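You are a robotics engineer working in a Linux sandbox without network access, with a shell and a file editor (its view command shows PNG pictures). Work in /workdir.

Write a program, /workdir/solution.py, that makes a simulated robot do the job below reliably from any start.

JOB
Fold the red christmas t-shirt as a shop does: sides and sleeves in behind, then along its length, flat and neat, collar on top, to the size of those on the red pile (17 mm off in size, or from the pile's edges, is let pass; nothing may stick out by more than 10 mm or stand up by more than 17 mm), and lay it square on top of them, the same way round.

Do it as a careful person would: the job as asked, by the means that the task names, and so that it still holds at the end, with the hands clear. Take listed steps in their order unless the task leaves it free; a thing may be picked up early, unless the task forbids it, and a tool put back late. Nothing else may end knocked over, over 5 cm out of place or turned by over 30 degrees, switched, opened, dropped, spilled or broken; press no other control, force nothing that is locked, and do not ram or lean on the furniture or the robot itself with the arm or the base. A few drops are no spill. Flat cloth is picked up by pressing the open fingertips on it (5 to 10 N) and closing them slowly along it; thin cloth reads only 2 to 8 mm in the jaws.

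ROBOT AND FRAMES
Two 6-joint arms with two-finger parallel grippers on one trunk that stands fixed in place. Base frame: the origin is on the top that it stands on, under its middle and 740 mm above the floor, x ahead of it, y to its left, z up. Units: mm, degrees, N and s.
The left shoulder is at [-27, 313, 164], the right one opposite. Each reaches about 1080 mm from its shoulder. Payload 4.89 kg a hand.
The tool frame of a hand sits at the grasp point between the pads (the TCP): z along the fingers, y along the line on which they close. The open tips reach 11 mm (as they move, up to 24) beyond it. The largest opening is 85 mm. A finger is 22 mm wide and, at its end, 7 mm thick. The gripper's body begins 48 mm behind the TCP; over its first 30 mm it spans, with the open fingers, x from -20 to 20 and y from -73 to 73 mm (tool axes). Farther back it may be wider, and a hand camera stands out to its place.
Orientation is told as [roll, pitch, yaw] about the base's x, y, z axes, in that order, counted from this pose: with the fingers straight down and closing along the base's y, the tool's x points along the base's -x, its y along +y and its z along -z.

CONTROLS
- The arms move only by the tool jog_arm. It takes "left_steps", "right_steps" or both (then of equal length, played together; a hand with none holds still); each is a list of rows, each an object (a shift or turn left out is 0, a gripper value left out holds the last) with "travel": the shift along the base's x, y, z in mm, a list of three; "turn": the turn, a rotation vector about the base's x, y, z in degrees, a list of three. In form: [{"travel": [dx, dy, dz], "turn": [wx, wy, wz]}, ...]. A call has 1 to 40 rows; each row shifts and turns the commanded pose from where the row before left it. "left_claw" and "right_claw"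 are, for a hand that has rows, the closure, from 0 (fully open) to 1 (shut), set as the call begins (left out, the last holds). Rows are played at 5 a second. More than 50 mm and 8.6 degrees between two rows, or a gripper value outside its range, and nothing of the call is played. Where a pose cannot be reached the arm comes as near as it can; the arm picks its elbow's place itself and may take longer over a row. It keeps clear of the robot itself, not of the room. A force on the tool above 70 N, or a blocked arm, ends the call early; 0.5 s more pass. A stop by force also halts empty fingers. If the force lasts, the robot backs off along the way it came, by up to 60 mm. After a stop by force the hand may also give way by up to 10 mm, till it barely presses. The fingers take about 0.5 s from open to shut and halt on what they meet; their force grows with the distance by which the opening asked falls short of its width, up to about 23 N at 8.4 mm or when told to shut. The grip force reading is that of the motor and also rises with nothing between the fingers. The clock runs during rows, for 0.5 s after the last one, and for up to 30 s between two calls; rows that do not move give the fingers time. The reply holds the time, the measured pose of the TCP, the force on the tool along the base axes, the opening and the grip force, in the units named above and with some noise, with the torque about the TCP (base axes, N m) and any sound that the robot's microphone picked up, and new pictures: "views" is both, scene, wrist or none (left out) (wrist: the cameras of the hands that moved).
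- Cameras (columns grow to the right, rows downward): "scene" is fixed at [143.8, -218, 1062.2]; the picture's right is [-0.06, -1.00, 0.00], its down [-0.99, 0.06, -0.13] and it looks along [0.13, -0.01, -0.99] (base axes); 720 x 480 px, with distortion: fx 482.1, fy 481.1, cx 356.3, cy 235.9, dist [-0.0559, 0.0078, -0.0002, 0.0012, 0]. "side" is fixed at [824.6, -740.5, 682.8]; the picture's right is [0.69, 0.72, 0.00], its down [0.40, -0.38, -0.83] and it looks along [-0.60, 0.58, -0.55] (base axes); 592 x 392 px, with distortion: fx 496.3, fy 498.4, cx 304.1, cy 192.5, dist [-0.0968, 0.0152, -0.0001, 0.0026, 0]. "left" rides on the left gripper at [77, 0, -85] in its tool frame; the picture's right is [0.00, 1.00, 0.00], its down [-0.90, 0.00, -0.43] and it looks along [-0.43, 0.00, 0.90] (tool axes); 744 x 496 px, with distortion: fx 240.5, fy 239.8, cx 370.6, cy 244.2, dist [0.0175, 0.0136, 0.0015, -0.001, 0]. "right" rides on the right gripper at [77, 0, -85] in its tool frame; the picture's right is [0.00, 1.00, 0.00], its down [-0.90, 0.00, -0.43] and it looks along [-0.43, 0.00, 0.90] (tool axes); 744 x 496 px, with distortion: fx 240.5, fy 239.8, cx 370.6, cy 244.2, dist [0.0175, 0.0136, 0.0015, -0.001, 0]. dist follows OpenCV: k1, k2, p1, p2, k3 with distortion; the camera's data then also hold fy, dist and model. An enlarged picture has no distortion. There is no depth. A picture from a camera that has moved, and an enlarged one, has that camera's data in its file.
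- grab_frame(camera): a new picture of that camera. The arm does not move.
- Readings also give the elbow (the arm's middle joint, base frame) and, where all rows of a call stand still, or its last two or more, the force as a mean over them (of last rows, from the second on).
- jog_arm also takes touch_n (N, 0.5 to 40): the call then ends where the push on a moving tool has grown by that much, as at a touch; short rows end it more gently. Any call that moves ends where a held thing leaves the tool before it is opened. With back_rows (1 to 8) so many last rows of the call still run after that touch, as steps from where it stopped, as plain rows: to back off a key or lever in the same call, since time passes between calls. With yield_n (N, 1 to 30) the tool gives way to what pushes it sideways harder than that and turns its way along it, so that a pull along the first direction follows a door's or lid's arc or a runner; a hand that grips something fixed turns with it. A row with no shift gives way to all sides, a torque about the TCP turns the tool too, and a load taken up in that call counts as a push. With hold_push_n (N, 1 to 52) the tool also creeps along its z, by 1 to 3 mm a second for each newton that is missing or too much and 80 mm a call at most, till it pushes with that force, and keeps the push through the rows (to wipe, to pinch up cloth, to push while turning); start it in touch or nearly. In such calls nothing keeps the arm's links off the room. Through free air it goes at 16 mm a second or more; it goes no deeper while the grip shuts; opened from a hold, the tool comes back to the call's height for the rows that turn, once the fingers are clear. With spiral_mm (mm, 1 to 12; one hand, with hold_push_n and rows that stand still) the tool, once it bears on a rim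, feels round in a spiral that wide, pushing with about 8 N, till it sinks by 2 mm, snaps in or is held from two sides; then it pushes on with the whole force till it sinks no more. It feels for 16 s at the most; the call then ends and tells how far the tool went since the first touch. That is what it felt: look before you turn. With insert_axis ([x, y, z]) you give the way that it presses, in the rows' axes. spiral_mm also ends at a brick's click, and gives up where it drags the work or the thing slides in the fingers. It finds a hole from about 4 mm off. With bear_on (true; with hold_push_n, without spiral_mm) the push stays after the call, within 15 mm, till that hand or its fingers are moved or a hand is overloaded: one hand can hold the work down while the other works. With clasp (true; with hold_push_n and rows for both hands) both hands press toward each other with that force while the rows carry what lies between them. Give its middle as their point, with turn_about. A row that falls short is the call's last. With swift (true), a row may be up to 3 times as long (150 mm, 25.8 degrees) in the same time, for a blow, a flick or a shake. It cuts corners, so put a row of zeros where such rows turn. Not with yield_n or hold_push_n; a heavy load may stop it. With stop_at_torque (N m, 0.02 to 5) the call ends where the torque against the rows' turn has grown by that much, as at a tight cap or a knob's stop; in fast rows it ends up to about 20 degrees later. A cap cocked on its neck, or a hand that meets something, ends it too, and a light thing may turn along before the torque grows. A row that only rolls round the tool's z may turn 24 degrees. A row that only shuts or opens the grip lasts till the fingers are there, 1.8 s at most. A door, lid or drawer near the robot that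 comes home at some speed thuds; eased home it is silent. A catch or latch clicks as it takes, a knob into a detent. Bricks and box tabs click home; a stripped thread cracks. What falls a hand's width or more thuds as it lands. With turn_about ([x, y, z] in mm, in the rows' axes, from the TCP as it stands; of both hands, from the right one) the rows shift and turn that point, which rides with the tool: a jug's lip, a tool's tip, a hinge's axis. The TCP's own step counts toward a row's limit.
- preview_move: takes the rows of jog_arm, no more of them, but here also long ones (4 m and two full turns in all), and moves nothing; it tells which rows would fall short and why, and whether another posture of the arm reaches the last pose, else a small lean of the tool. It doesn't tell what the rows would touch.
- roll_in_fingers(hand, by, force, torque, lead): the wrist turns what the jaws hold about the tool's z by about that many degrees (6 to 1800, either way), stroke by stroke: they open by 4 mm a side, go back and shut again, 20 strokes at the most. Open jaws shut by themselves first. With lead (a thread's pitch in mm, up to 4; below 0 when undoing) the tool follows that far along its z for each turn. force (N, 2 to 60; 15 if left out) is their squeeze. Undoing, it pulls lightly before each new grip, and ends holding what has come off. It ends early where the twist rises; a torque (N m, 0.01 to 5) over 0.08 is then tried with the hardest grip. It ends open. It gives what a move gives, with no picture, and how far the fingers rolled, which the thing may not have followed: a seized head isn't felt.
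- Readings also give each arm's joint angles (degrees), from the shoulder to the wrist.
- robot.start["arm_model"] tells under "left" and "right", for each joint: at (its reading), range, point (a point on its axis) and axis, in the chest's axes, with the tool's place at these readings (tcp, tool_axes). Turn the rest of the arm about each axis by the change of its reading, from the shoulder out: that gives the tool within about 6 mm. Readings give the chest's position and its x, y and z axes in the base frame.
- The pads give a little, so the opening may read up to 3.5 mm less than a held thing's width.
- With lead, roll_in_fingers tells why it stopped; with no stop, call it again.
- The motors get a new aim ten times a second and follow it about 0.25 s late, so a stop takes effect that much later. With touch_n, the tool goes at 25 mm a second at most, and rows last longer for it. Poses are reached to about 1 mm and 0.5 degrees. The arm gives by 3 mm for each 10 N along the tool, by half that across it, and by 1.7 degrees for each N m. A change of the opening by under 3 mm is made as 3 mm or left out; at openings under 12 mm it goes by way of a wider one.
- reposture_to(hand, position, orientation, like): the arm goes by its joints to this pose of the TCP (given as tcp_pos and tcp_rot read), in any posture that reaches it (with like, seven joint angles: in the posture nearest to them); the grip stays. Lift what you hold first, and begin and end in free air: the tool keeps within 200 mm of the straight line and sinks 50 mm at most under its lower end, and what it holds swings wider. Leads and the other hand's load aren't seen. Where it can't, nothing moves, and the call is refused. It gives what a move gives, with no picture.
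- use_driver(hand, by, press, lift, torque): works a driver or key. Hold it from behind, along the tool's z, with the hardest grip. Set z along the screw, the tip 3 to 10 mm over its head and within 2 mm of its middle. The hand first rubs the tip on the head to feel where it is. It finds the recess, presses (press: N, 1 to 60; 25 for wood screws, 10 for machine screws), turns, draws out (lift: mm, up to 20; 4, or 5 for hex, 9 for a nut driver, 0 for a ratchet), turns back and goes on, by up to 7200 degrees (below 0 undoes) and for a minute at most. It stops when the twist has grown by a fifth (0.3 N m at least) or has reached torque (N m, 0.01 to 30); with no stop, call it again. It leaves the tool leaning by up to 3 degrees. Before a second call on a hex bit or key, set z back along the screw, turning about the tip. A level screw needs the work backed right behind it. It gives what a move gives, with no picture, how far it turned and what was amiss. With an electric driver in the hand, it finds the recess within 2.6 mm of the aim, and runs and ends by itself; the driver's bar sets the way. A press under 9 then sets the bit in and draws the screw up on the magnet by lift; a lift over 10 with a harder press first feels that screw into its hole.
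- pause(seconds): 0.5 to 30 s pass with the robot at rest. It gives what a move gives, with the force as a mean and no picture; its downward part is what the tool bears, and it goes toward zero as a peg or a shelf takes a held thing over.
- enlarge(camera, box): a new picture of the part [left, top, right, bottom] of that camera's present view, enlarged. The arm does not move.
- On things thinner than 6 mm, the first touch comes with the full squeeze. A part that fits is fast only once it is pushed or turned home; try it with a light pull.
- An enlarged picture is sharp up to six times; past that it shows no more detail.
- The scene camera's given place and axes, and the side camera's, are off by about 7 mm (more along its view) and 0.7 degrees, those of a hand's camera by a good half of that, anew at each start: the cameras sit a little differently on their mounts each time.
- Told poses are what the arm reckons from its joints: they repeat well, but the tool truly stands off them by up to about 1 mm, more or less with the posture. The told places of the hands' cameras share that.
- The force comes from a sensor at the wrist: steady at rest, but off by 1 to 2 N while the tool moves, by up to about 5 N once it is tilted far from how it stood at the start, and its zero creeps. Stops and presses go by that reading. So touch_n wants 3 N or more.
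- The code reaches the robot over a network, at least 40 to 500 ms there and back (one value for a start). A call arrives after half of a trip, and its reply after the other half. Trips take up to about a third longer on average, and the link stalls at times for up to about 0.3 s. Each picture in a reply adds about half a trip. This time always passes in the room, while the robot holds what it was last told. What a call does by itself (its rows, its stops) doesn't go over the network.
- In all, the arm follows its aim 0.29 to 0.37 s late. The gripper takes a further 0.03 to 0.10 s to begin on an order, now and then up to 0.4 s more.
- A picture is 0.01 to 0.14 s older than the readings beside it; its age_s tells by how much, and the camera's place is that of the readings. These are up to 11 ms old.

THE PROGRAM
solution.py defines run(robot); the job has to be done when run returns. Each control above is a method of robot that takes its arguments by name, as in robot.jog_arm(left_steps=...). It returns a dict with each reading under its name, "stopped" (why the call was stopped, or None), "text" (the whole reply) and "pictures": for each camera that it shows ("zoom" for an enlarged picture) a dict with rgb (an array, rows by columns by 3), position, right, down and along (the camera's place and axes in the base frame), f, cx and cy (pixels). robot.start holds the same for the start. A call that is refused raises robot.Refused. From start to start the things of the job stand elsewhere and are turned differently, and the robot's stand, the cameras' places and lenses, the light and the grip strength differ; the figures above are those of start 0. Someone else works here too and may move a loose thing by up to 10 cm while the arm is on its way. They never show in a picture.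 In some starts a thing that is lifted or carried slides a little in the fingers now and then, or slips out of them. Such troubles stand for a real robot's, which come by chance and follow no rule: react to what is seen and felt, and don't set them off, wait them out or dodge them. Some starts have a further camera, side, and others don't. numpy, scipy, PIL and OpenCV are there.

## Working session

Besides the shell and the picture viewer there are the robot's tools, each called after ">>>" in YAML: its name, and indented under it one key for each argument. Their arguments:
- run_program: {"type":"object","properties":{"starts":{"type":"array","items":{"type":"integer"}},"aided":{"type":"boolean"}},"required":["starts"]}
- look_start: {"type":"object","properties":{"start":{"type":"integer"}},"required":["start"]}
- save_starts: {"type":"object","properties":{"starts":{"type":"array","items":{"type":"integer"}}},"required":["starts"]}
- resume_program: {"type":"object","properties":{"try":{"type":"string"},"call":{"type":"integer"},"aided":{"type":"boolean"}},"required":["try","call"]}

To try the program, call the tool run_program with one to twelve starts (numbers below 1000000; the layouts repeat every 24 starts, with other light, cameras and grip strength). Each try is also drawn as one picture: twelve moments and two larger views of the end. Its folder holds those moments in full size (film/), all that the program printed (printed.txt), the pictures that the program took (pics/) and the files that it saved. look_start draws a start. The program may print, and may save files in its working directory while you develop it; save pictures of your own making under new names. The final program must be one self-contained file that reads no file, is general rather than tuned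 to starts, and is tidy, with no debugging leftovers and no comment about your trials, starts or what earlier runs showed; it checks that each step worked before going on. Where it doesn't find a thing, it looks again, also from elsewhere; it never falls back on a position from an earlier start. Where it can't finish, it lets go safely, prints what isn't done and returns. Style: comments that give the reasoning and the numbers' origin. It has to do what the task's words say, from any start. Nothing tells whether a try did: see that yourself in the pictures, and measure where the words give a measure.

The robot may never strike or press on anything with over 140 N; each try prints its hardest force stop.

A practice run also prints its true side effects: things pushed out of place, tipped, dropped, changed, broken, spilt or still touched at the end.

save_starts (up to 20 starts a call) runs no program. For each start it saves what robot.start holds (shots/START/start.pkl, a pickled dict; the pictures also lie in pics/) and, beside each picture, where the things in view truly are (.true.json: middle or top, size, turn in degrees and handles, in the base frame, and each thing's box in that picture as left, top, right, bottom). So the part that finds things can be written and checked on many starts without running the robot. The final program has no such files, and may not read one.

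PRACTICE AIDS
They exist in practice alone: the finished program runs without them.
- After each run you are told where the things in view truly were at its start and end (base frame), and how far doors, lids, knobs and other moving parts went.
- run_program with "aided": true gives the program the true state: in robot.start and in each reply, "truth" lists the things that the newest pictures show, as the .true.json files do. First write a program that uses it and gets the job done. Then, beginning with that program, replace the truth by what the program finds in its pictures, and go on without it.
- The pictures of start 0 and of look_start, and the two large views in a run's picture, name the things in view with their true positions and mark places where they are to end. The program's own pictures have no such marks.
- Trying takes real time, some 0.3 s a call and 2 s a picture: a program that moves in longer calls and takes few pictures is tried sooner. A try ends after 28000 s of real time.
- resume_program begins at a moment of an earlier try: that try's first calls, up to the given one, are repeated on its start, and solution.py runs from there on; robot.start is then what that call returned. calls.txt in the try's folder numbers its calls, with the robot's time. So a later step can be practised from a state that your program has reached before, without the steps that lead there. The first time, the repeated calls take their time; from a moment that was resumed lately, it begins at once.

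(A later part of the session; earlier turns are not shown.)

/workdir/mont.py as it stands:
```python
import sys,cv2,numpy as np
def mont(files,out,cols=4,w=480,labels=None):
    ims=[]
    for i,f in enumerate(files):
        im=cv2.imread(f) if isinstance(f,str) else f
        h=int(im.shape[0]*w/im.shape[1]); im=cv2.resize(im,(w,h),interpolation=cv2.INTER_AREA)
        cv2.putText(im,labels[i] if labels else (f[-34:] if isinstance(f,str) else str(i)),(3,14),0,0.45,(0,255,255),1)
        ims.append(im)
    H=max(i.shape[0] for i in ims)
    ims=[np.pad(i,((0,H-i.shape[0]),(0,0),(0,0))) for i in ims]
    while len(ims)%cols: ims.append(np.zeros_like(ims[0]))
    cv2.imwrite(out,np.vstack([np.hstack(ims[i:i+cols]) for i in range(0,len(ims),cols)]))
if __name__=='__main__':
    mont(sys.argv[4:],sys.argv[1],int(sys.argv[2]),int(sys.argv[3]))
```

```bash
cd /workdir; for k in 20 13 14; do echo "== $k"; grep -A200 "^packet" runs/023_start$k/log.txt | grep -E "pinch|carry|press" | cut -c1-190 | awk 'NR<=40' | tail -22; done; ls runs/019_start20 | tr '\n' ' '; grep -A200 "^packet" runs/019_start20/log.txt | grep -vE "^    T|^snap" | cut -c1-190 | head -16
```

```text
== 20
   pinch/press 282.5 | [470,268,-1,-6,12,6] F[-3,1,6] 54.5/0 | [320,284,-2,-6,-7,5] F[-1,0,6] 54.8/1
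   carry/pinch 284.0 | [469,262,0,-6,12,6] F[0,6,7] 41.2/2 | [319,277,-1,-6,-7,5] F[-1,0,7] 42.0/1
   carry/pinch 285.4 | [468,255,0,-6,12,6] F[0,4,8] 26.8/2 | [319,270,0,-6,-7,5] F[0,0,10] 26.8/2
   carry/pinch 286.9 | [468,248,0,-6,12,6] F[-1,4,12] 13.6/1 | [318,263,0,-6,-7,5] F[0,3,11] 13.6/3
   carry/pinch 288.4 | [467,241,-1,-6,12,6] F[-1,5,14] 3.6/28 | [317,257,-1,-6,-7,5] F[1,4,14] 6.4/18
   pinch/release 291.0 | [467,241,-1,-6,12,6] F[-1,1,-1] 30.4/0 | [317,257,-1,-6,-7,5] F[0,0,0] 30.0/0
   pinch/release 293.5 | [473,295,49,-6,12,7] F[0,1,0] 30.4/0 | [323,310,49,-6,-8,4] F[0,0,-1] 30.0/0
TROUBLE the fingers did not catch the cloth ['lay:1597', 'carry:1635', 'pinch:472']
   pinch/press 307.2 | [474,302,7,-5,15,6] F[0,2,0] 54.5/0 | [323,316,5,-5,-9,5] F[0,0,1] 54.5/0
   pinch/press 308.1 | [474,302,5,-5,15,6] F[0,1,0] 54.5/0 | [323,316,3,-5,-9,5] F[0,-1,1] 54.5/0
   pinch/press 308.9 | [474,302,3,-5,15,6] F[-1,1,0] 54.5/0 | [323,316,1,-5,-9,5] F[0,-1,2] 54.5/1
   pinch/press 309.8 | [474,302,1,-5,15,6] F[-2,1,3] 54.5/0 | [323,316,0,-5,-9,5] F[0,-1,5] 54.8/2
   pinch/press 310.7 | [474,302,-1,-5,15,6] F[-3,1,6] 54.8/0 | [323,316,-1,-5,-9,5] F[0,-2,6] 54.8/1
   carry/pinch 312.2 | [473,295,0,-5,15,6] F[-1,6,8] 41.6/3 | [322,309,0,-5,-9,5] F[-1,1,7] 41.2/2
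   carry/pinch 313.7 | [472,288,0,-5,15,6] F[0,4,9] 25.2/1 | [321,303,0,-5,-9,5] F[0,1,10] 28.8/2
   carry/pinch 315.2 | [472,282,0,-5,15,6] F[-1,5,11] 13.6/2 | [321,296,0,-5,-9,5] F[0,3,11] 13.6/2
   carry/pinch 316.7 | [471,275,-1,-5,15,6] F[-1,5,11] 5.6/6 | [320,289,0,-5,-9,5] F[0,4,13] 8.8/16
   lay/carry 319.6 | [462,176,245,-6,11,9] F[-1,1,0] 5.2/4 | [311,190,245,-5,-2,-3] F[0,0,-1] 7.6/12
   lay/carry 325.1 | [131,-189,240,100,11,12] F[0,1,-1] 4.8/5 | [185,-336,240,110,37,20] F[0,2,0] 7.2/10
   lay/carry 328.8 | [297,-127,49,110,3,5] F[-1,0,1] 4.8/4 | [351,-274,49,110,8,7] F[-4,-1,9] 8.4/15
   carry/release 330.7 | [297,-127,49,110,3,5] F[-1,0,0] 30.0/0 | [351,-274,49,110,8,7] F[0,0,1] 29.6/0
   carry/release 333.3 | [353,-106,99,110,3,5] F[-1,1,-1] 30.0/0 | [408,-253,99,110,8,7] F[0,0,0] 29.6/0
== 13
   pinch/press 347.9 | [335,310,23,-174,32,-23] F[-1,0,4] 67.2/0 | [203,304,11,15,14,-12] F[1,0,3] 67.6/1
   pinch/press 349.0 | [335,310,21,-174,32,-23] F[-2,0,4] 67.2/0 | [203,304,10,15,14,-12] F[1,-1,4] 68.0/2
   pinch/press 350.1 | [335,310,21,-174,32,-23] F[-2,0,5] 67.6/0 | [203,304,9,15,14,-12] F[1,-2,5] 68.0/2
   pinch/press 351.2 | [335,310,20,-174,32,-23] F[-2,-1,6] 67.6/0 | [203,304,8,15,14,-12] F[1,-2,6] 68.0/2
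   carry/pinch 353.6 | [335,310,9,-174,32,-23] F[-2,1,5] 0.0/19 | [203,304,4,15,14,-12] F[0,1,11] 5.5/20
   pinch/release 356.2 | [335,310,9,-174,32,-23] F[-2,-1,5] 30.8/0 | [203,304,4,15,14,-12] F[0,-1,2] 29.5/0
   pinch/release 359.8 | [332,377,59,-174,36,-44] F[-2,0,2] 30.0/0 | [200,371,54,17,19,-29] F[1,-1,-1] 29.5/0
TROUBLE the fingers did not catch the cloth ['lay:1597', 'carry:1635', 'pinch:472']
   pinch/press 377.9 | [324,394,17,-6,34,14] F[-1,0,2] 70.8/0 | [193,396,7,-21,39,-15] F[0,-1,4] 71.2/1
   pinch/press 379.0 | [324,394,15,-6,34,14] F[-1,0,2] 70.8/0 | [193,396,5,-21,39,-15] F[0,-1,6] 71.5/1
   pinch/press 380.1 | [324,394,14,-6,34,14] F[-1,0,2] 70.8/0 | [193,396,5,-21,39,-15] F[0,-1,6] 71.5/2
   pinch/press 381.2 | [324,394,12,-6,34,14] F[-1,0,2] 70.8/0 | [193,396,4,-21,39,-15] F[0,-1,6] 71.5/2
   pinch/press 382.4 | [324,394,10,-6,34,14] F[-1,0,3] 70.8/0 | [193,396,4,-21,39,-15] F[0,-1,6] 71.5/2
   carry/pinch 384.9 | [324,394,5,-6,34,14] F[0,-2,14] 7.2/16 | [193,396,10,-21,39,-15] F[1,-1,8] 7.2/20
   lay/carry 388.6 | [322,266,238,-2,24,4] F[-1,0,0] 7.2/15 | [191,268,238,-1,28,-24] F[1,-1,-1] 6.8/18
   lay/carry 395.3 | [45,-148,233,94,14,16] F[1,-1,0] 6.5/12 | [88,-277,233,109,45,30] F[0,2,0] 6.0/17
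   lay/carry 399.0 | [211,-93,47,107,3,12] F[-4,-3,9] 7.2/15 | [254,-221,47,109,15,8] F[-3,0,4] 6.5/18
   carry/release 401.2 | [211,-93,47,107,3,12] F[0,0,0] 29.5/0 | [254,-221,47,109,15,8] F[0,0,0] 30.0/0
   carry/release 404.2 | [268,-74,97,107,3,12] F[0,0,-1] 29.5/0 | [311,-202,97,109,15,8] F[1,0,-1] 30.0/0
== 14
   pinch/press 483.3 | [493,294,2,-15,18,4] F[-2,2,6] 58.9/1 | [349,332,0,-15,-12,5] F[0,1,5] 59.2/1
   pinch/press 484.5 | [493,294,1,-15,18,4] F[-2,2,6] 58.9/2 | [349,332,-1,-15,-12,5] F[0,1,7] 59.2/2
   carry/pinch 486.5 | [491,287,2,-15,18,4] F[2,6,9] 45.2/3 | [347,325,0,-15,-12,5] F[0,1,8] 43.2/1
   carry/pinch 488.6 | [489,280,2,-15,18,4] F[1,7,9] 30.4/4 | [345,318,1,-15,-12,5] F[0,2,8] 27.5/2
   carry/pinch 490.5 | [487,273,1,-15,18,4] F[1,4,9] 11.5/1 | [343,310,2,-15,-12,5] F[1,4,11] 13.7/2
   carry/pinch 492.3 | [485,265,0,-15,18,4] F[1,4,13] 4.9/27 | [341,303,2,-15,-12,5] F[0,4,10] 7.9/11
   pinch/release 495.0 | [485,265,0,-15,18,4] F[0,1,-1] 29.5/0 | [341,303,2,-15,-12,5] F[0,1,2] 30.4/0
   pinch/release 498.4 | [500,322,50,-15,17,5] F[0,1,0] 30.1/0 | [356,360,52,-15,-12,0] F[0,1,0] 29.2/0
TROUBLE the fingers did not catch the cloth ['lay:1597', 'carry:1635', 'pinch:472']
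   pinch/press 517.2 | [502,318,9,-19,16,6] F[0,0,-1] 54.0/0 | [361,367,5,-19,-13,2] F[1,1,3] 54.4/0
   pinch/press 518.4 | [502,318,7,-19,16,6] F[0,0,-1] 54.0/0 | [361,367,3,-19,-13,2] F[1,1,4] 54.4/0
   pinch/press 519.6 | [502,318,4,-19,16,6] F[-1,0,2] 54.0/0 | [361,367,2,-19,-13,2] F[1,1,5] 54.4/1
   pinch/press 520.9 | [502,318,3,-19,16,6] F[-2,2,6] 54.4/1 | [361,367,2,-19,-13,2] F[1,1,7] 54.4/1
   carry/pinch 522.8 | [500,312,3,-19,16,6] F[2,5,7] 41.6/2 | [358,360,3,-19,-13,2] F[1,1,7] 41.6/1
   carry/pinch 524.7 | [497,306,3,-19,16,6] F[1,6,9] 27.5/2 | [356,354,3,-19,-13,2] F[1,2,7] 24.5/0
   carry/pinch 526.0 | [495,299,2,-19,16,6] F[1,4,9] 12.4/2 | [354,347,4,-19,-13,2] F[0,4,8] 13.1/1
   carry/pinch 527.8 | [493,293,1,-19,16,6] F[2,4,12] 7.2/16 | [352,341,4,-19,-13,2] F[0,4,9] 7.2/17
   lay/carry 531.0 | [460,195,249,-20,12,14] F[0,0,-2] 6.5/13 | [319,243,249,-19,-4,-7] F[0,1,0] 6.8/15
   lay/carry 538.9 | [118,-229,244,98,16,30] F[0,-2,-1] 5.2/27 | [161,-377,244,108,39,42] F[0,2,0] 6.5/15
   lay/carry 543.1 | [292,-179,49,106,3,10] F[-3,0,4] 5.2/27 | [335,-326,49,106,13,13] F[-4,0,7] 7.6/18
   carry/release 545.1 | [292,-179,49,106,3,10] F[0,0,0] 30.1/0 | [335,-326,49,106,13,13] F[0,1,1] 30.4/0
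   carry/release 548.2 | [350,-162,99,106,3,10] F[-1,0,-1] 30.1/0 | [393,-310,99,106,13,13] F[0,1,0] 30.4/0
calls.txt film film.png log.txt pics printed.txt s01_pile.png s02_shirt.png s03_tail.png s04_shirt.png s05_shirt.png s06_shirt.png s07_shirt.png s08_half.png s09_strip.png s10_zstrip.png s11_pile.png s12_packet.png s13_zpacket.png s14_zhang.png s15_final.png s16_zfinal.png solution.py table.pkl packet [191.8, 229.4] [[4, 211], [2, 221]] [95, 93, 92, 95, 95, 96] [94, 96, 95, 94, 95, 96]
choice 22.2 [1, 0] 2
   pinch/press 256.7 | [469,272,2,-8,8,-1] F[-1,0,1] 54.5/0 | [309,284,2,-8,-7,1] F[0,-1,5] 54.8/1
   pinch/press 257.6 | [469,272,1,-8,8,-1] F[-1,0,4] 54.5/1 | [309,284,1,-8,-7,1] F[0,0,6] 54.8/1
   pinch/press 258.5 | [469,272,-1,-8,8,-1] F[-1,1,4] 54.8/1 | [309,284,1,-8,-7,1] F[0,0,6] 54.8/2
   pinch/press 259.4 | [469,272,-1,-8,8,-1] F[-2,1,6] 54.8/2 | [309,284,1,-8,-7,1] F[0,-1,6] 54.8/2
   lay_on_pile/pinch 261.1 | [469,272,2,-8,8,-1] F[0,1,11] 8.4/18 | [309,284,4,-8,-7,1] F[0,0,8] 6.8/11
   lay_on_pile/follow 268.7 | [125,-187,250,102,16,10] F[-1,1,-1] 6.4/14 | [173,-345,250,110,41,21] F[0,2,0] 6.4/9
   lay_on_pile/follow 272.7 | [306,-120,46,110,5,3] F[-6,-1,10] 7.2/15 | [354,-278,46,110,10,6] F[-6,-1,13] 8.0/13
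   lay_on_pile/release 275.1 | [306,-120,46,110,5,3] F[0,1,0] 29.6/0 | [354,-278,46,110,10,6] F[0,1,0] 30.0/0
   lay_on_pile/release 277.5 | [358,-101,96,110,5,3] F[-1,1,-1] 29.6/0 | [405,-259,96,110,10,6] F[0,0,0] 30.0/0
   <module>/look 281.5 | [380,462,260,100,0,0] F[0,0,-1] 29.6/0 | [381,-223,300,0,15,0] F[0,0,0] 85.2/0
TRUTH [{'name': 'red christmas t-shirt', 'centre': [256, -226, 54], 'corners': [[139, -172, 51], [201, -352, 49], [381, -281, 52], [325, -108, 42]], 'top_z': 75, 'own_corners': [[338, -167, 
real 1281.6 23.0
```

```bash
cd /workdir; python3 mont.py v/m.png 3 660 runs/023_start20/s17* runs/023_start20/s18* runs/019_start20/s14* runs/023_start13/s19* runs/023_start13/s20* runs/019_start20/s13* runs/023_start14/s23* runs/023_start14/s24* runs/019_start20/s16*
```

```text
(no output)
```

View /workdir/v/m.png

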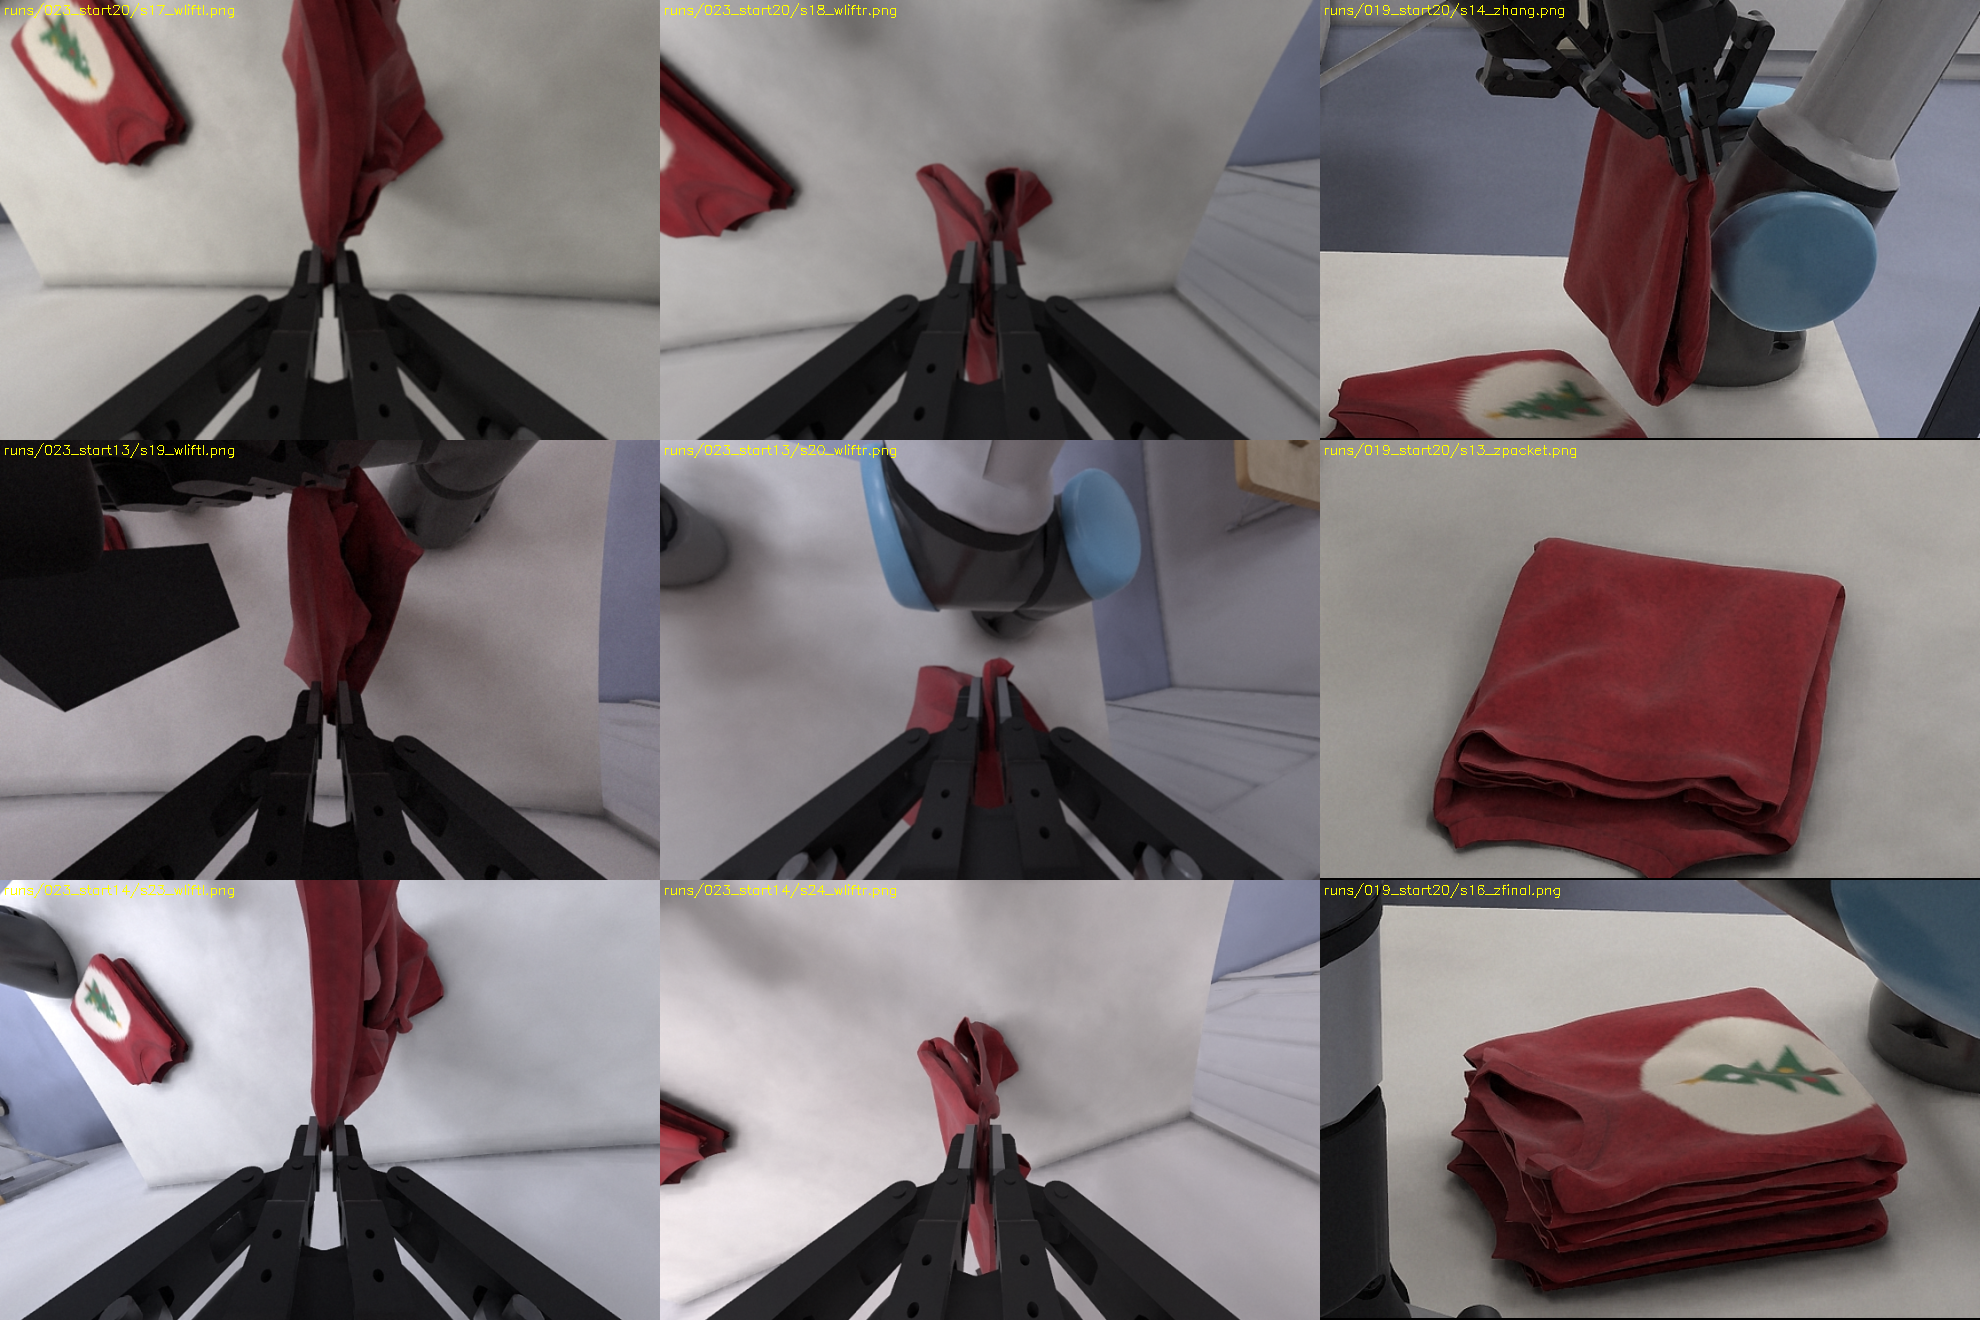

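```bash
cd /workdir; for d in runs/01[3-9]_start* runs/020_start*; do if grep -q "^packet" $d/log.txt 2>/dev/null; then echo "== $d"; grep -A200 "^packet" $d/log.txt | grep -E "^packet|pile/pinch|pile/follow|TROUBLE" | cut -c1-170 | head -5; fi; done 2>/dev/null | head -70; grep -A32 "def lay_on_pile" runs/019_start20/solution.py
```

```text
== runs/013_start20
packet [207.1, 236.2] [[1, 211], [1, 218]] [104, 101, 100, 103, 103, 101] [103, 102, 99, 97, 99, 98]
   lay_on_pile/pinch 261.8 | [446,274,4,-5,6,0] F[0,1,5] 4.0/29 | [271,283,4,-5,-5,0] F[0,0,6] 5.2/29
   lay_on_pile/follow 269.2 | [106,-196,261,102,19,11] F[-1,1,0] 4.0/29 | [164,-361,261,112,41,28] F[1,2,1] 4.8/29
   lay_on_pile/follow 273.3 | [288,-123,54,111,7,3] F[-3,0,2] 4.0/29 | [346,-289,54,112,10,7] F[-2,0,3] 5.2/29
== runs/014_start0
packet [199, 234.1] [[2, 234], [6, 202]] [95, 96, 97, 99, 99, 99] [90, 97, 99, 99, 98, 99]
   lay_on_pile/pinch 244.6 | [316,-315,8,-183,28,-1] F[0,0,2] 0.0/18 | [151,-275,15,-6,24,14] F[0,0,0] 3.2/23
TROUBLE a hand holds no cloth ['job:1443', 'lay_on_pile:1404', 'pinch:431', 'check_hold:436']
TROUBLE a hand holds no cloth ['spread:1017', 'lay_by_tail:1093', 'pinch:431', 'check_hold:436']
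== runs/014_start11
packet [200.6, 242.1] [[1, 216], [6, 231]] [100, 100, 100, 99, 98, 95] [99, 100, 98, 98, 98, 98]
   lay_on_pile/pinch 356.6 | [442,295,5,-6,9,-1] F[1,0,3] 2.0/21 | [273,298,3,-6,-4,0] F[0,0,4] 4.4/21
   lay_on_pile/follow 365.1 | [66,-139,263,91,2,10] F[1,0,0] 2.0/21 | [73,-308,263,97,45,43] F[-1,0,-1] 4.4/21
   lay_on_pile/follow 370.6 | [270,-113,48,97,-2,5] F[-1,-1,1] 2.0/21 | [278,-282,48,97,15,14] F[-4,-1,7] 4.8/21
== runs/014_start13
packet [204.2, 228.3] [[0, 204], [0, 221]] [101, 101, 101, 99, 97, 95] [99, 98, 99, 100, 102, 101]
   lay_on_pile/pinch 316.1 | [308,319,14,-166,34,-8] F[-1,0,2] 1.9/34 | [138,283,24,13,49,-18] F[2,0,0] 2.9/28
   lay_on_pile/follow 324.1 | [41,-130,247,-71,2,5] F[0,0,0] 1.9/34 | [78,-299,247,109,37,45] F[2,1,1] 2.9/28
   lay_on_pile/follow 328.9 | [226,-68,48,-72,23,9] F[-1,0,2] 1.6/34 | [264,-237,48,108,32,17] F[-1,-2,7] 3.6/30
== runs/014_start14
packet [197.2, 221.8] [[1, 205], [2, 210]] [93, 93, 94, 94, 94, 93] [93, 94, 95, 97, 97, 98]
   lay_on_pile/pinch 345.4 | [446,275,6,-7,7,-1] F[0,0,5] 5.2/6 | [282,292,5,-7,-6,1] F[0,1,5] 4.3/27
   lay_on_pile/follow 354.0 | [115,-224,246,101,22,28] F[-1,-1,-1] 4.9/5 | [156,-384,246,110,45,44] F[-1,1,0] 3.6/27
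   lay_on_pile/follow 359.7 | [298,-171,47,106,8,9] F[0,0,0] 5.2/5 | [339,-331,47,106,16,13] F[-6,-2,12] 4.0/27
== runs/014_start16
packet [186.8, 226.1] [[0, 209], [3, 216]] [93, 92, 93, 93, 93, 92] [92, 93, 93, 92, 93, 92]
   lay_on_pile/pinch 253.8 | [424,290,7,-2,14,-2] F[1,-1,3] 4.4/27 | [269,288,4,-2,-2,0] F[0,0,5] 5.7/28
   lay_on_pile/follow 260.6 | [166,-177,268,81,3,7] F[1,0,0] 4.4/27 | [135,-329,268,81,51,8] F[0,0,2] 5.2/27
   lay_on_pile/follow 264.6 | [360,-209,70,81,24,0] F[1,-1,2] 4.4/26 | [328,-360,70,81,36,-1] F[0,-1,2] 5.2/27
== runs/014_start19
packet [198.7, 230.1] [[6, 225], [7, 208]] [98, 98, 98, 97, 99, 96] [95, 95, 97, 98, 97, 98]
   lay_on_pile/pinch 276.2 | [170,-289,9,-183,21,1] F[-1,1,6] 3.6/37 | [336,-314,12,-3,33,4] F[0,0,3] 2.0/37
   lay_on_pile/follow 283.2 | [429,128,262,-91,-19,-6] F[0,0,-3] 3.6/37 | [417,295,262,89,15,-4] F[0,-1,1] 1.5/37
   lay_on_pile/follow 287.6 | [230,134,53,-92,-15,1] F[0,0,-1] 3.6/37 | [218,301,53,88,20,1] F[1,0,2] 1.5/37
== runs/014_start2
packet [198, 231.1] [[3, 227], [2, 212]] [99, 99, 99, 98, 98, 98] [99, 96, 95, 95, 90, 90]
   lay_on_pile/pinch 276.4 | [167,-293,7,-182,23,1] F[0,0,5] 2.9/22 | [332,-315,9,-2,35,4] F[1,1,2] 2.9/22
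   lay_on_pile/follow 282.8 | [394,84,262,-93,-14,2] F[-1,0,-1] 2.9/22 | [388,250,262,87,19,4] F[0,0,0] 2.5/22
   lay_on_pile/follow 286.7 | [192,96,50,-93,-14,6] F[0,0,0] 2.9/22 | [186,262,50,87,25,-1] F[2,0,4] 2.5/22
== runs/014_start20
packet [193.3, 232] [[0, 202], [4, 231]] [95, 97, 96, 96, 94, 91] [94, 95, 94, 94, 95, 96]
   lay_on_pile/pinch 296.3 | [459,297,2,-10,8,-1] F[-1,0,5] 6.0/6 | [295,298,4,-10,-7,1] F[0,-1,5] 4.0/28
   lay_on_pile/follow 303.9 | [134,-185,257,102,14,7] F[0,1,0] 3.2/29 | [162,-346,257,110,44,14] F[1,2,1] 4.0/29
   lay_on_pile/follow 307.8 | [321,-116,54,110,27,10] F[-3,0,2] 3.2/29 | [349,-278,54,110,33,12] F[-1,0,3] 4.0/28
== runs/014_start6
packet [201.6, 231.7] [[1, 219], [5, 218]] [99, 99, 100, 101, 99, 96] [96, 99, 100, 101, 100, 100]
   lay_on_pile/pinch 369.9 | [161,-293,9,-184,24,-1] F[-2,1,5] 2.5/30 | [330,-307,9,-4,35,4] F[-2,2,0] 2.5/30
   lay_on_pile/follow 377.6 | [438,280,258,-89,-34,-28] F[2,0,-1] 2.5/30 | [434,449,258,91,19,-34] F[-1,0,0] 2.5/29
   lay_on_pile/follow 381.7 | [236,277,54,-89,-35,-32] F[2,0,0] 2.5/30 | [232,446,54,91,10,-1] F[-1,1,0] 2.5/30
== runs/018_start20
packet [187.7, 231.5] [[1, 206], [8, 221]] [93, 94, 93, 92, 93, 90] [90, 92, 94, 93, 90, 88]
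   lay_on_pile/pinch 271.4 | [459,280,4,-7,8,-1] F[0,0,6] 8.0/9 | [302,284,5,-7,-7,1] F[0,-1,6] 6.8/18
   lay_on_pile/follow 272.6 | [456,260,60,-7,8,1] F[0,0,-1] 8.0/9 | [300,264,60,-7,-7,-1] F[0,0,-1] 6.4/18
   lay_on_pile/follow 280.1 | [122,-203,257,103,21,15] F[0,3,0] 7.6/7 | [170,-352,257,114,41,24] F[1,2,1] 6.0/17
   lay_on_pile/follow 282.2 | [171,-182,178,107,17,12] F[-2,2,0] 7.6/7 | [220,-330,178,113,28,18] F[0,1,1] 6.0/17
== runs/019_start14
packet [193.6, 232.7] [[2, 215], [3, 216]] [96, 96, 95, 93, 91, 95] [96, 95, 94, 95, 97, 96]
   lay_on_pile/pinch 302.7 | [477,261,3,-10,7,-1] F[2,2,7] 8.5/9 | [317,287,4,-10,-7,1] F[-2,0,9] 6.8/23
   lay_on_pile/follow 311.5 | [108,-226,253,101,25,30] F[0,-2,-1] 7.2/5 | [155,-386,253,110,43,42] F[-1,2,0] 5.6/20
   lay_on_pile/follow 317.1 | [293,-171,49,106,9,9] F[-3,-1,4] 8.8/10 | [339,-331,49,106,14,13] F[-7,-2,12] 6.5/22
== runs/019_start2
packet [206.9, 242.8] [[3, 223], [7, 218]] [101, 102, 100, 100, 101, 101] [97, 101, 98, 95, 88, 87]
   lay_on_pile/pinch 345.9 | [419,-284,4,1,10,1] F[-2,-1,4] 3.2/22 | [244,-283,4,1,14,1] F[1,-1,7] 7.2/12
   lay_on_pile/follow 351.7 | [400,257,257,87,8,-2] F[-1,-1,-1] 2.9/21 | [394,77,257,87,3,2] F[0,0,0] 4.7/22
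   lay_on_pile/follow 355.6 | [203,269,49,87,18,-9] F[1,-1,4] 2.9/22 | [198,89,49,87,0,0] F[3,0,5] 5.0/22
== runs/019_start20
packet [191.8, 229.4] [[4, 211], [2, 221]] [95, 93, 92, 95, 95, 96] [94, 96, 95, 94, 95, 96]
   lay_on_pile/pinch 261.1 | [469,272,2,-8,8,-1] F[0,1,11] 8.4/18 | [309,284,4,-8,-7,1] F[0,0,8] 6.8/11
   lay_on_pile/follow 268.7 | [125,-187,250,102,16,10] F[-1,1,-1] 6.4/14 | [173,-345,250,110,41,21] F[0,2,0] 6.4/9
    def lay_on_pile(self, frame):
        """Take the packet by its corners at the collar, through all its layers,
        so that it hangs closed; then lay it face up on the pile, fold first."""
        table, arms, pile, gap = self.table, self.arms, self.table.pile, P["pgap"]
        sight = table.shirt(frame(0, 115), 250, 14.0, "packet")
        snap_sight(sight)  # DEV
        side_zoom(arms, "packet", frame(0, 115), 150)  # DEV
        box = Box(sight.outline, frame.axis)
        frame = Frame(box(0, -box.size[1] / 2), box.axis)
        columns = np.array([-1, 1]) * (box.size[0] / 2 - P["pin"])
        spans = np.array([ends(sight, frame, u) for u in columns])
        log("packet", box.size, spans, edge(sight, frame, -1, 10, 200)[::4], edge(sight, frame, 1, 10, 200)[::4])  # DEV
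        if P["stop"] == "packet": raise Done  # DEV
        if np.abs(box.size - pile.size).max() > P["loose"]:
            raise Trouble("the packet is not of the pile's size")
        rows = spans[:, 1] - P["pbite"]
        grasps = frame(columns, rows)
        hang = rows.mean() - gap / 2
        goal = Frame(pile(0, -box.size[1] / 2), pile.axis)
        turn, yaw = wrap(angle(-pile.axis) - angle(frame.axis)), closing(frame.axis)
        direction, span = angle(grasps[1] - grasps[0]), length(grasps[1] - grasps[0])
        over, high = frame(0, 60), table.top + hang + 50
        way = [both(grasps, 0, yaw, give=PINCHING)]
        way += [both(frame(columns, rows - back), z, yaw, give=give)
                for back, z, give in ((20, 60, HOLDING), (90, 180, ALOFT), (rows.mean() - 60, high, ALOFT))]
        way += [both(spanning((over + goal(0, -20)) / 2, direction + turn / 2, span), high, yaw + turn / 2, give=ALOFT)]
        held = rows - gap / 2
        way += [both(goal(-columns - np.array([-1, 1]) * P["pspread"] / 2, held - hang + w), table.top + z, yaw + turn, lean * P["plean"] * pile.axis, ALOFT if z > 80 else HOLDING)
                for w, z, lean in ((-P["drag"], hang + 45, 0), (-P["drag"], hang - 5, 0), (0.25 * hang, 0.8 * hang, 0.3),
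                                   (0.7 * hang, 0.42 * hang, 0.7), (hang + P["over"], P["endz"], 1))]
        choice = arms.choose(way, gap)
        arms.pinch(choice, 4)
        if P["zoom2"]:  # DEV
```

```bash
cd /workdir; R=runs/023_start; python3 mont.py v/m.png 5 400 ${R}5/s08* ${R}5/s14* ${R}23/s10* ${R}20/s07* ${R}14/s11* ${R}5/s09* ${R}5/s15* ${R}23/s11* ${R}20/s08* ${R}14/s12* ${R}9/s09* ${R}13/s08* ${R}0/s08* ${R}1/s12* ${R}2/s07*  ${R}9/s10* ${R}13/s09* ${R}0/s09* ${R}1/s13* ${R}2/s08*; for k in 5 23 ; do grep -A7 "^side" ${R}$k/log.txt | grep -v "^    T" | cut -c1-170 | head -8; done
```

```text
side -1 45 89.0 [142.5, 178] [0, 0] [308.5, -64.1] 79.4 [[207, 316, 0, -55, 11, -14], [181, -31, 0, 80, 0, 0]]
   pinch/press 209.0 | [207,316,4,-55,15,-19] F[-3,0,8] 30.5/0 | [181,-31,-1,80,0,1] F[-1,-2,6] 30.8/1
   fold_side/pinch 211.2 | [207,316,5,-55,15,-19] F[-2,-1,9] 3.5/12 | [181,-31,0,80,0,1] F[1,0,5] 2.0/9
   fold_side/follow 214.7 | [371,303,9,-56,4,-2] F[-2,-1,3] 3.5/12 | [266,-46,9,79,0,0] F[0,0,1] 1.5/8
   fold_side/release 215.8 | [371,303,9,-56,4,-2] F[-1,0,0] 29.5/0 | [266,-46,9,79,0,0] F[0,0,0] 29.5/0
--
side -1 45 89.0 [147.4, 178] [0, 0] [323.1, -64.8] 78.3 [[228, 317, 0, -56, 9, -11], [191, -29, 0, 79, 0, 0]]
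   pinch/press 330.0 | [228,317,3,-56,13,-16] F[-3,-1,8] 30.0/0 | [191,-29,-1,79,0,1] F[-1,-1,4] 30.5/0
side -1 60 88.7 [137.4, 178] [0, 0] [370.5, 38.3] 84.2 [[237, 407, 0, -35, 17, -10], [246, 60, 0, 85, 0, 0]]
   pinch/press 275.3 | [237,407,4,-35,19,-11] F[-2,0,13] 30.0/1 | [246,60,-1,85,0,0] F[0,-1,7] 30.0/1
   pinch/press 276.3 | [237,407,5,-35,19,-11] F[-1,-1,5] 30.0/0 | [246,60,-1,85,0,0] F[0,0,6] 30.0/0
   pinch/press 277.4 | [237,407,5,-35,19,-11] F[-2,0,8] 30.0/0 | [246,60,-2,85,0,0] F[1,-1,8] 30.4/1
   fold_side/pinch 279.0 | [237,407,5,-35,19,-11] F[-1,1,7] 4.0/40 | [246,60,-1,85,0,0] F[2,-1,7] 2.3/40
```

View /workdir/v/m.png

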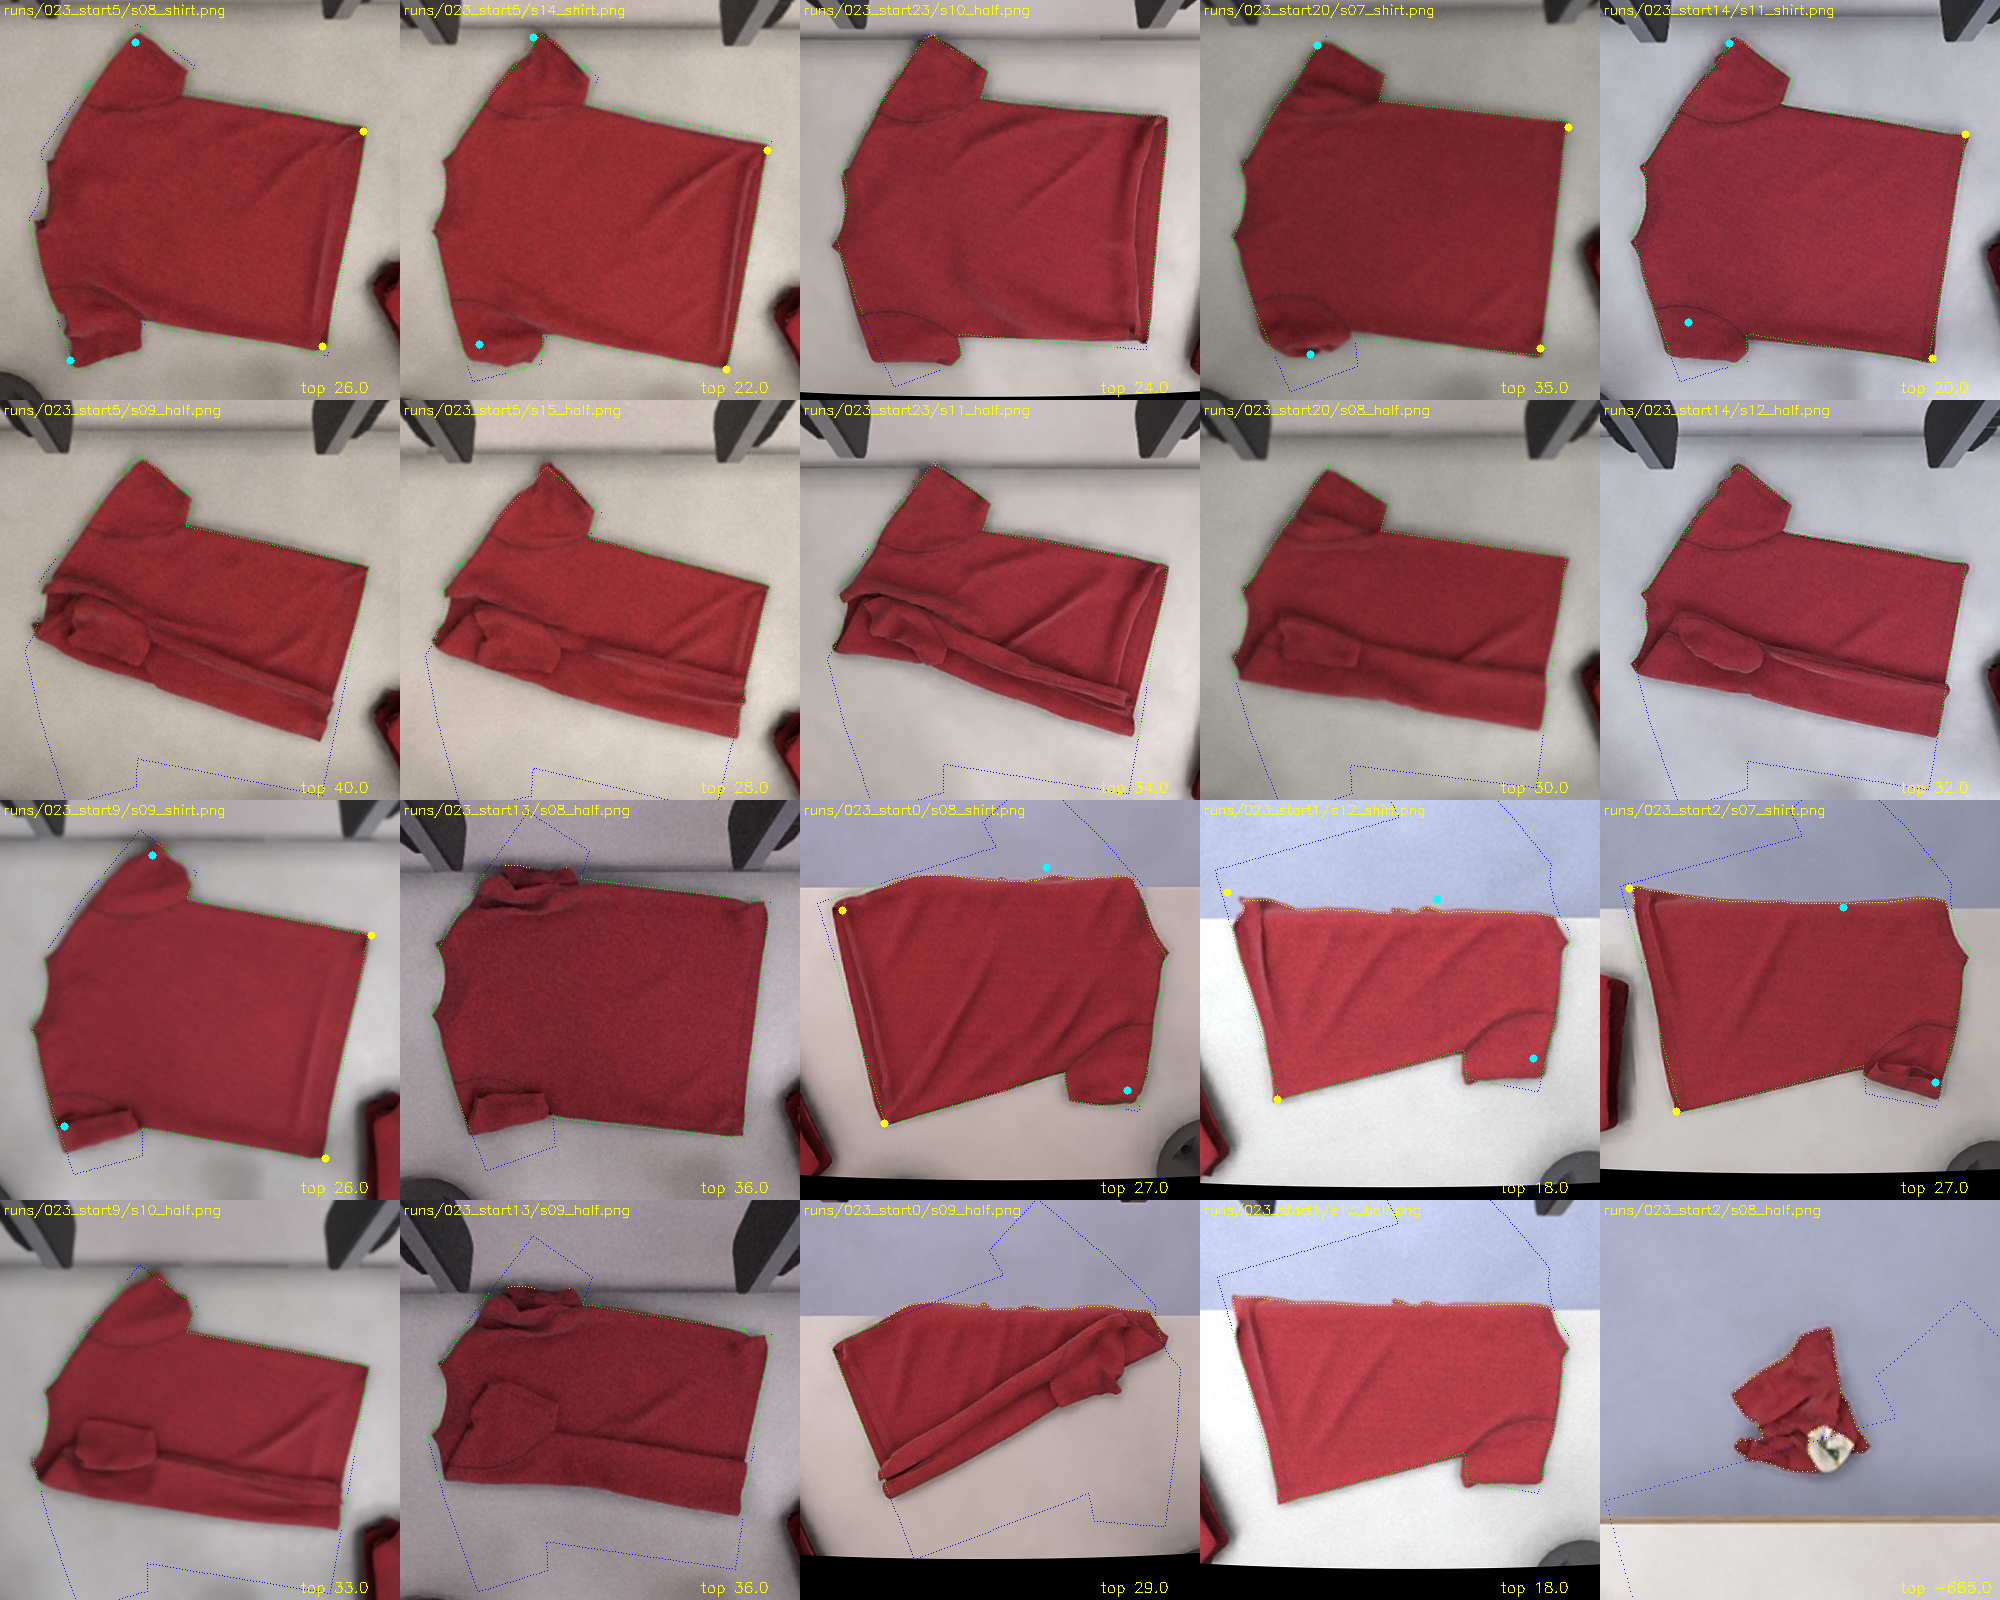

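```bash
cd /workdir; grep -A4 "^P=dict" runs/019_start20/solution.py | cut -c1-420; grep -A42 "def fold_length" runs/019_start20/solution.py | grep -vE "DEV" | tail -27 | cut -c1-170; for k in 0 1 4 5 14 21 23; do echo "$k: $(grep -E '^(span|spread)' runs/023_start$k/log.txt | cut -c1-48 | tr '\n' ';' | sed 's/False/F/g;s/True/T/g;s/spread //g')"; done; cat t16.py | head -20
```

```text
P=dict(lays=9,attempts=2,tmax=330,tbite=7,tgap=32,tilt=100,lean=25,hemwipe=45,zoom=0,zoom2=0,stop='',loose=45,
 cuffw=362.,hu=178,sgap=30.,sbite=11,g0=11,g1=8,sspread=6,back0=-5,back1=-5,sup=75,slean=0,sz=9,sstep=25,swipe=35,srel=30,width=2,second=0,xc=345,slidegap=0,sliderow=232.,slidemore=5,roll=6,
 lgap=34.,lbite=12,lcol=68.,lover=-7,lz=20,lwipe=50,lrel=30,lspread=5,
 pgap=54,pin=16,pbite=18,drag=10,over=12,endz=12,pwipe=55,plean=0,prel=30,pspread=5)
VARS={2:dict(sliderow=310.),19:dict(sliderow=310.),13:dict(sliderow=310.)}
        columns = np.array([-1, 1]) * P["lcol"]
        hem = np.array([ends(sight, frame, u)[0] for u in columns])
        shoulders = np.mean([ends(sight, frame, u)[1] for u in (-78, 78)])
        held = hem + P["lbite"] + gap / 2
        # Drawn towards the pile's side, the collar comes away from the arm's base.
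        pull = np.clip(table.side * frame(0, shoulders)[1] - 280, gap / 2 + 8, 130)
        goal = Frame(frame(0, -pull), frame.axis)
        last = shoulders - (held - hem) + P["lover"]
        line, flap = (held + last) / 2, (last - held) / 2
        yaw = closing(frame.axis)
        low = table.top + 25 if pull > 40 else 25
        way = [both(frame(columns, hem + P["lbite"]), 0, yaw, give=PINCHING), both(frame(columns, hem + 16), low, yaw)]
        way += [both(goal(columns + np.array([-1, 1]) * P["lspread"] / 2, line + out * flap), z, yaw)
                for out, z in ((-1 + 0.002 * low, low), (-0.4, 115), (0.3, 115), (0.8, 65), (1, P["lz"]))]
        choice = arms.choose(way, gap)
        arms.pinch(choice, 2)
        arms.follow(choice.way[1:], step=30)
        arms.release(P["lwipe"] * frame.axis, P["lrel"])
        return Frame(goal(0, line.mean()), frame.axis)

    def lay_on_pile(self, frame):
        """Take the packet by its corners at the collar, through all its layers,
        so that it hangs closed; then lay it face up on the pile, fold first."""
        table, arms, pile, gap = self.table, self.arms, self.table.pile, P["pgap"]
        sight = table.shirt(frame(0, 115), 250, 14.0, "packet")
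        box = Box(sight.outline, frame.axis)
        frame = Frame(box(0, -box.size[1] / 2), box.axis)
0: 0.2 F F [F, F];span 460.1;0.16 F F [F, F];span 536.5;0.33 F F [T, T];span 417.5;0.36 F T [T, T];span 313.2;
1: 0.19 F F [F, F];span 471.3;0.32 F F [T, T];0.37 F F [T, F];span 481.0;0.18 F F [F, F];span 461.6;0.2 F T [F, F];span 307.3;0.53 T T [F, F];span 310.1;0.41 T T [F, F];span 259.3;
4: 0.21 F F [F, F];span 468.7;0.24 F F [T, F];span 537.3;0.21 F F [F, F];span 484.7;0.22 F F [F, F];span 539.7;0.27 F F [T, F];span 516.3;0.2 F F [F, F];span 378.0;0.12 F F [F, F];span 463.6;0.09 F F [F, F];span 499.4;
5: 0.2 F F [F, F];span 470.4;0.36 F F [T, F];span 512.9;0.38 F F [T, T];span 395.8;0.44 F T [T, T];span 318.5;0.45 F F [F, T];span 512.2;0.31 F F [T, T];span 498.0;0.49 F T [T, T];span 318.6;
14: 0.2 F F [F, F];span 470.6;0.25 F F [T, T];span 476.4;0.24 F F [F, F];span 482.5;0.29 F F [F, T];span 532.2;0.5 F T [T, T];span 316.4;0.9 T T [T, T];span 301.0;
21: 0.19 F F [F, F];span 481.7;0.36 F F [T, T];span 427.2;0.25 F F [F, T];span 456.4;0.24 F F [F, F];span 442.7;0.2 F F [F, F];span 456.4;0.23 F F [F, F];span 451.9;0.18 F F [F, F];span 477.1;0.27 F T [T, F];span 288.3;0.5 T T [F, T];span 312.2;
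23: 0.19 F F [F, F];span 444.4;0.3 F F [F, F];span 520.4;0.35 F F [T, T];span 449.3;0.53 F T [T, T];span 315.3;0.82 T T [F, F];span 317.4;0.55 F F [F, T];span 539.4;0.42 F F [T, T];span 452.4;
import sys,os,numpy as np
os.makedirs('/tmp/f_start0',exist_ok=True); src=open('solution.py').read(); os.chdir('/tmp/f_start0'); exec(src)
walls=[(np.array([1.0,0,0]),2000),(np.array([-1.0,0,0]),205.0)]
for sg,h in ((-1,1),(1,0)):
  for y in (300,330,360,390,420):
    row=[]
    for x in (150,170,190,210,230,250):
        best=None
        for rot in (0,25,45,60,75):
          for flip in (0,180,-180):
            yaw=-sg*(12-rot+90)+flip
            pair=[at((140,-sg*40),0,-sg*102,give=PINCHING),at((x,sg*y),0,yaw,give=PINCHING)]
            way=np.array([pair if h else pair[::-1]])
            if arm_shape(h,way[:,h,:6],30)[1][:,2].min()<-70: continue
            p,c,r=make_room(way,[30,30],walls)
            if r>5 and (best is None or c+rot/30<best[0]): best=c+rot/30,r,p[0,h],rot
        if best is None: row.append('      -      '); continue
        c,r,p,rot=best; l=heading(p[3]+np.array([0,90]))@p[4:]
        row.append(f"d{np.hypot(x-60,y-420):3.0f} {abs(l[0]):2.0f}/{abs(l[1]):2.0f} t{rot:2d}")
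    print(y,' | '.join(row))
```

```bash
cd /workdir; R=runs/019_start; python3 mont.py v/m.png 5 400 $(ls ${R}14/s*packet* ${R}14/s*hang* ${R}14/s*final* ${R}2/s*packet* ${R}2/s*hang* ${R}2/s*final* runs/018_start20/s*packet* runs/018_start20/s*hang* runs/018_start20/s*final* ${R}20/s*packet* ${R}20/s*final* ${R}20/s*strip* 2>/dev/null)
```

```text
(no output)
```

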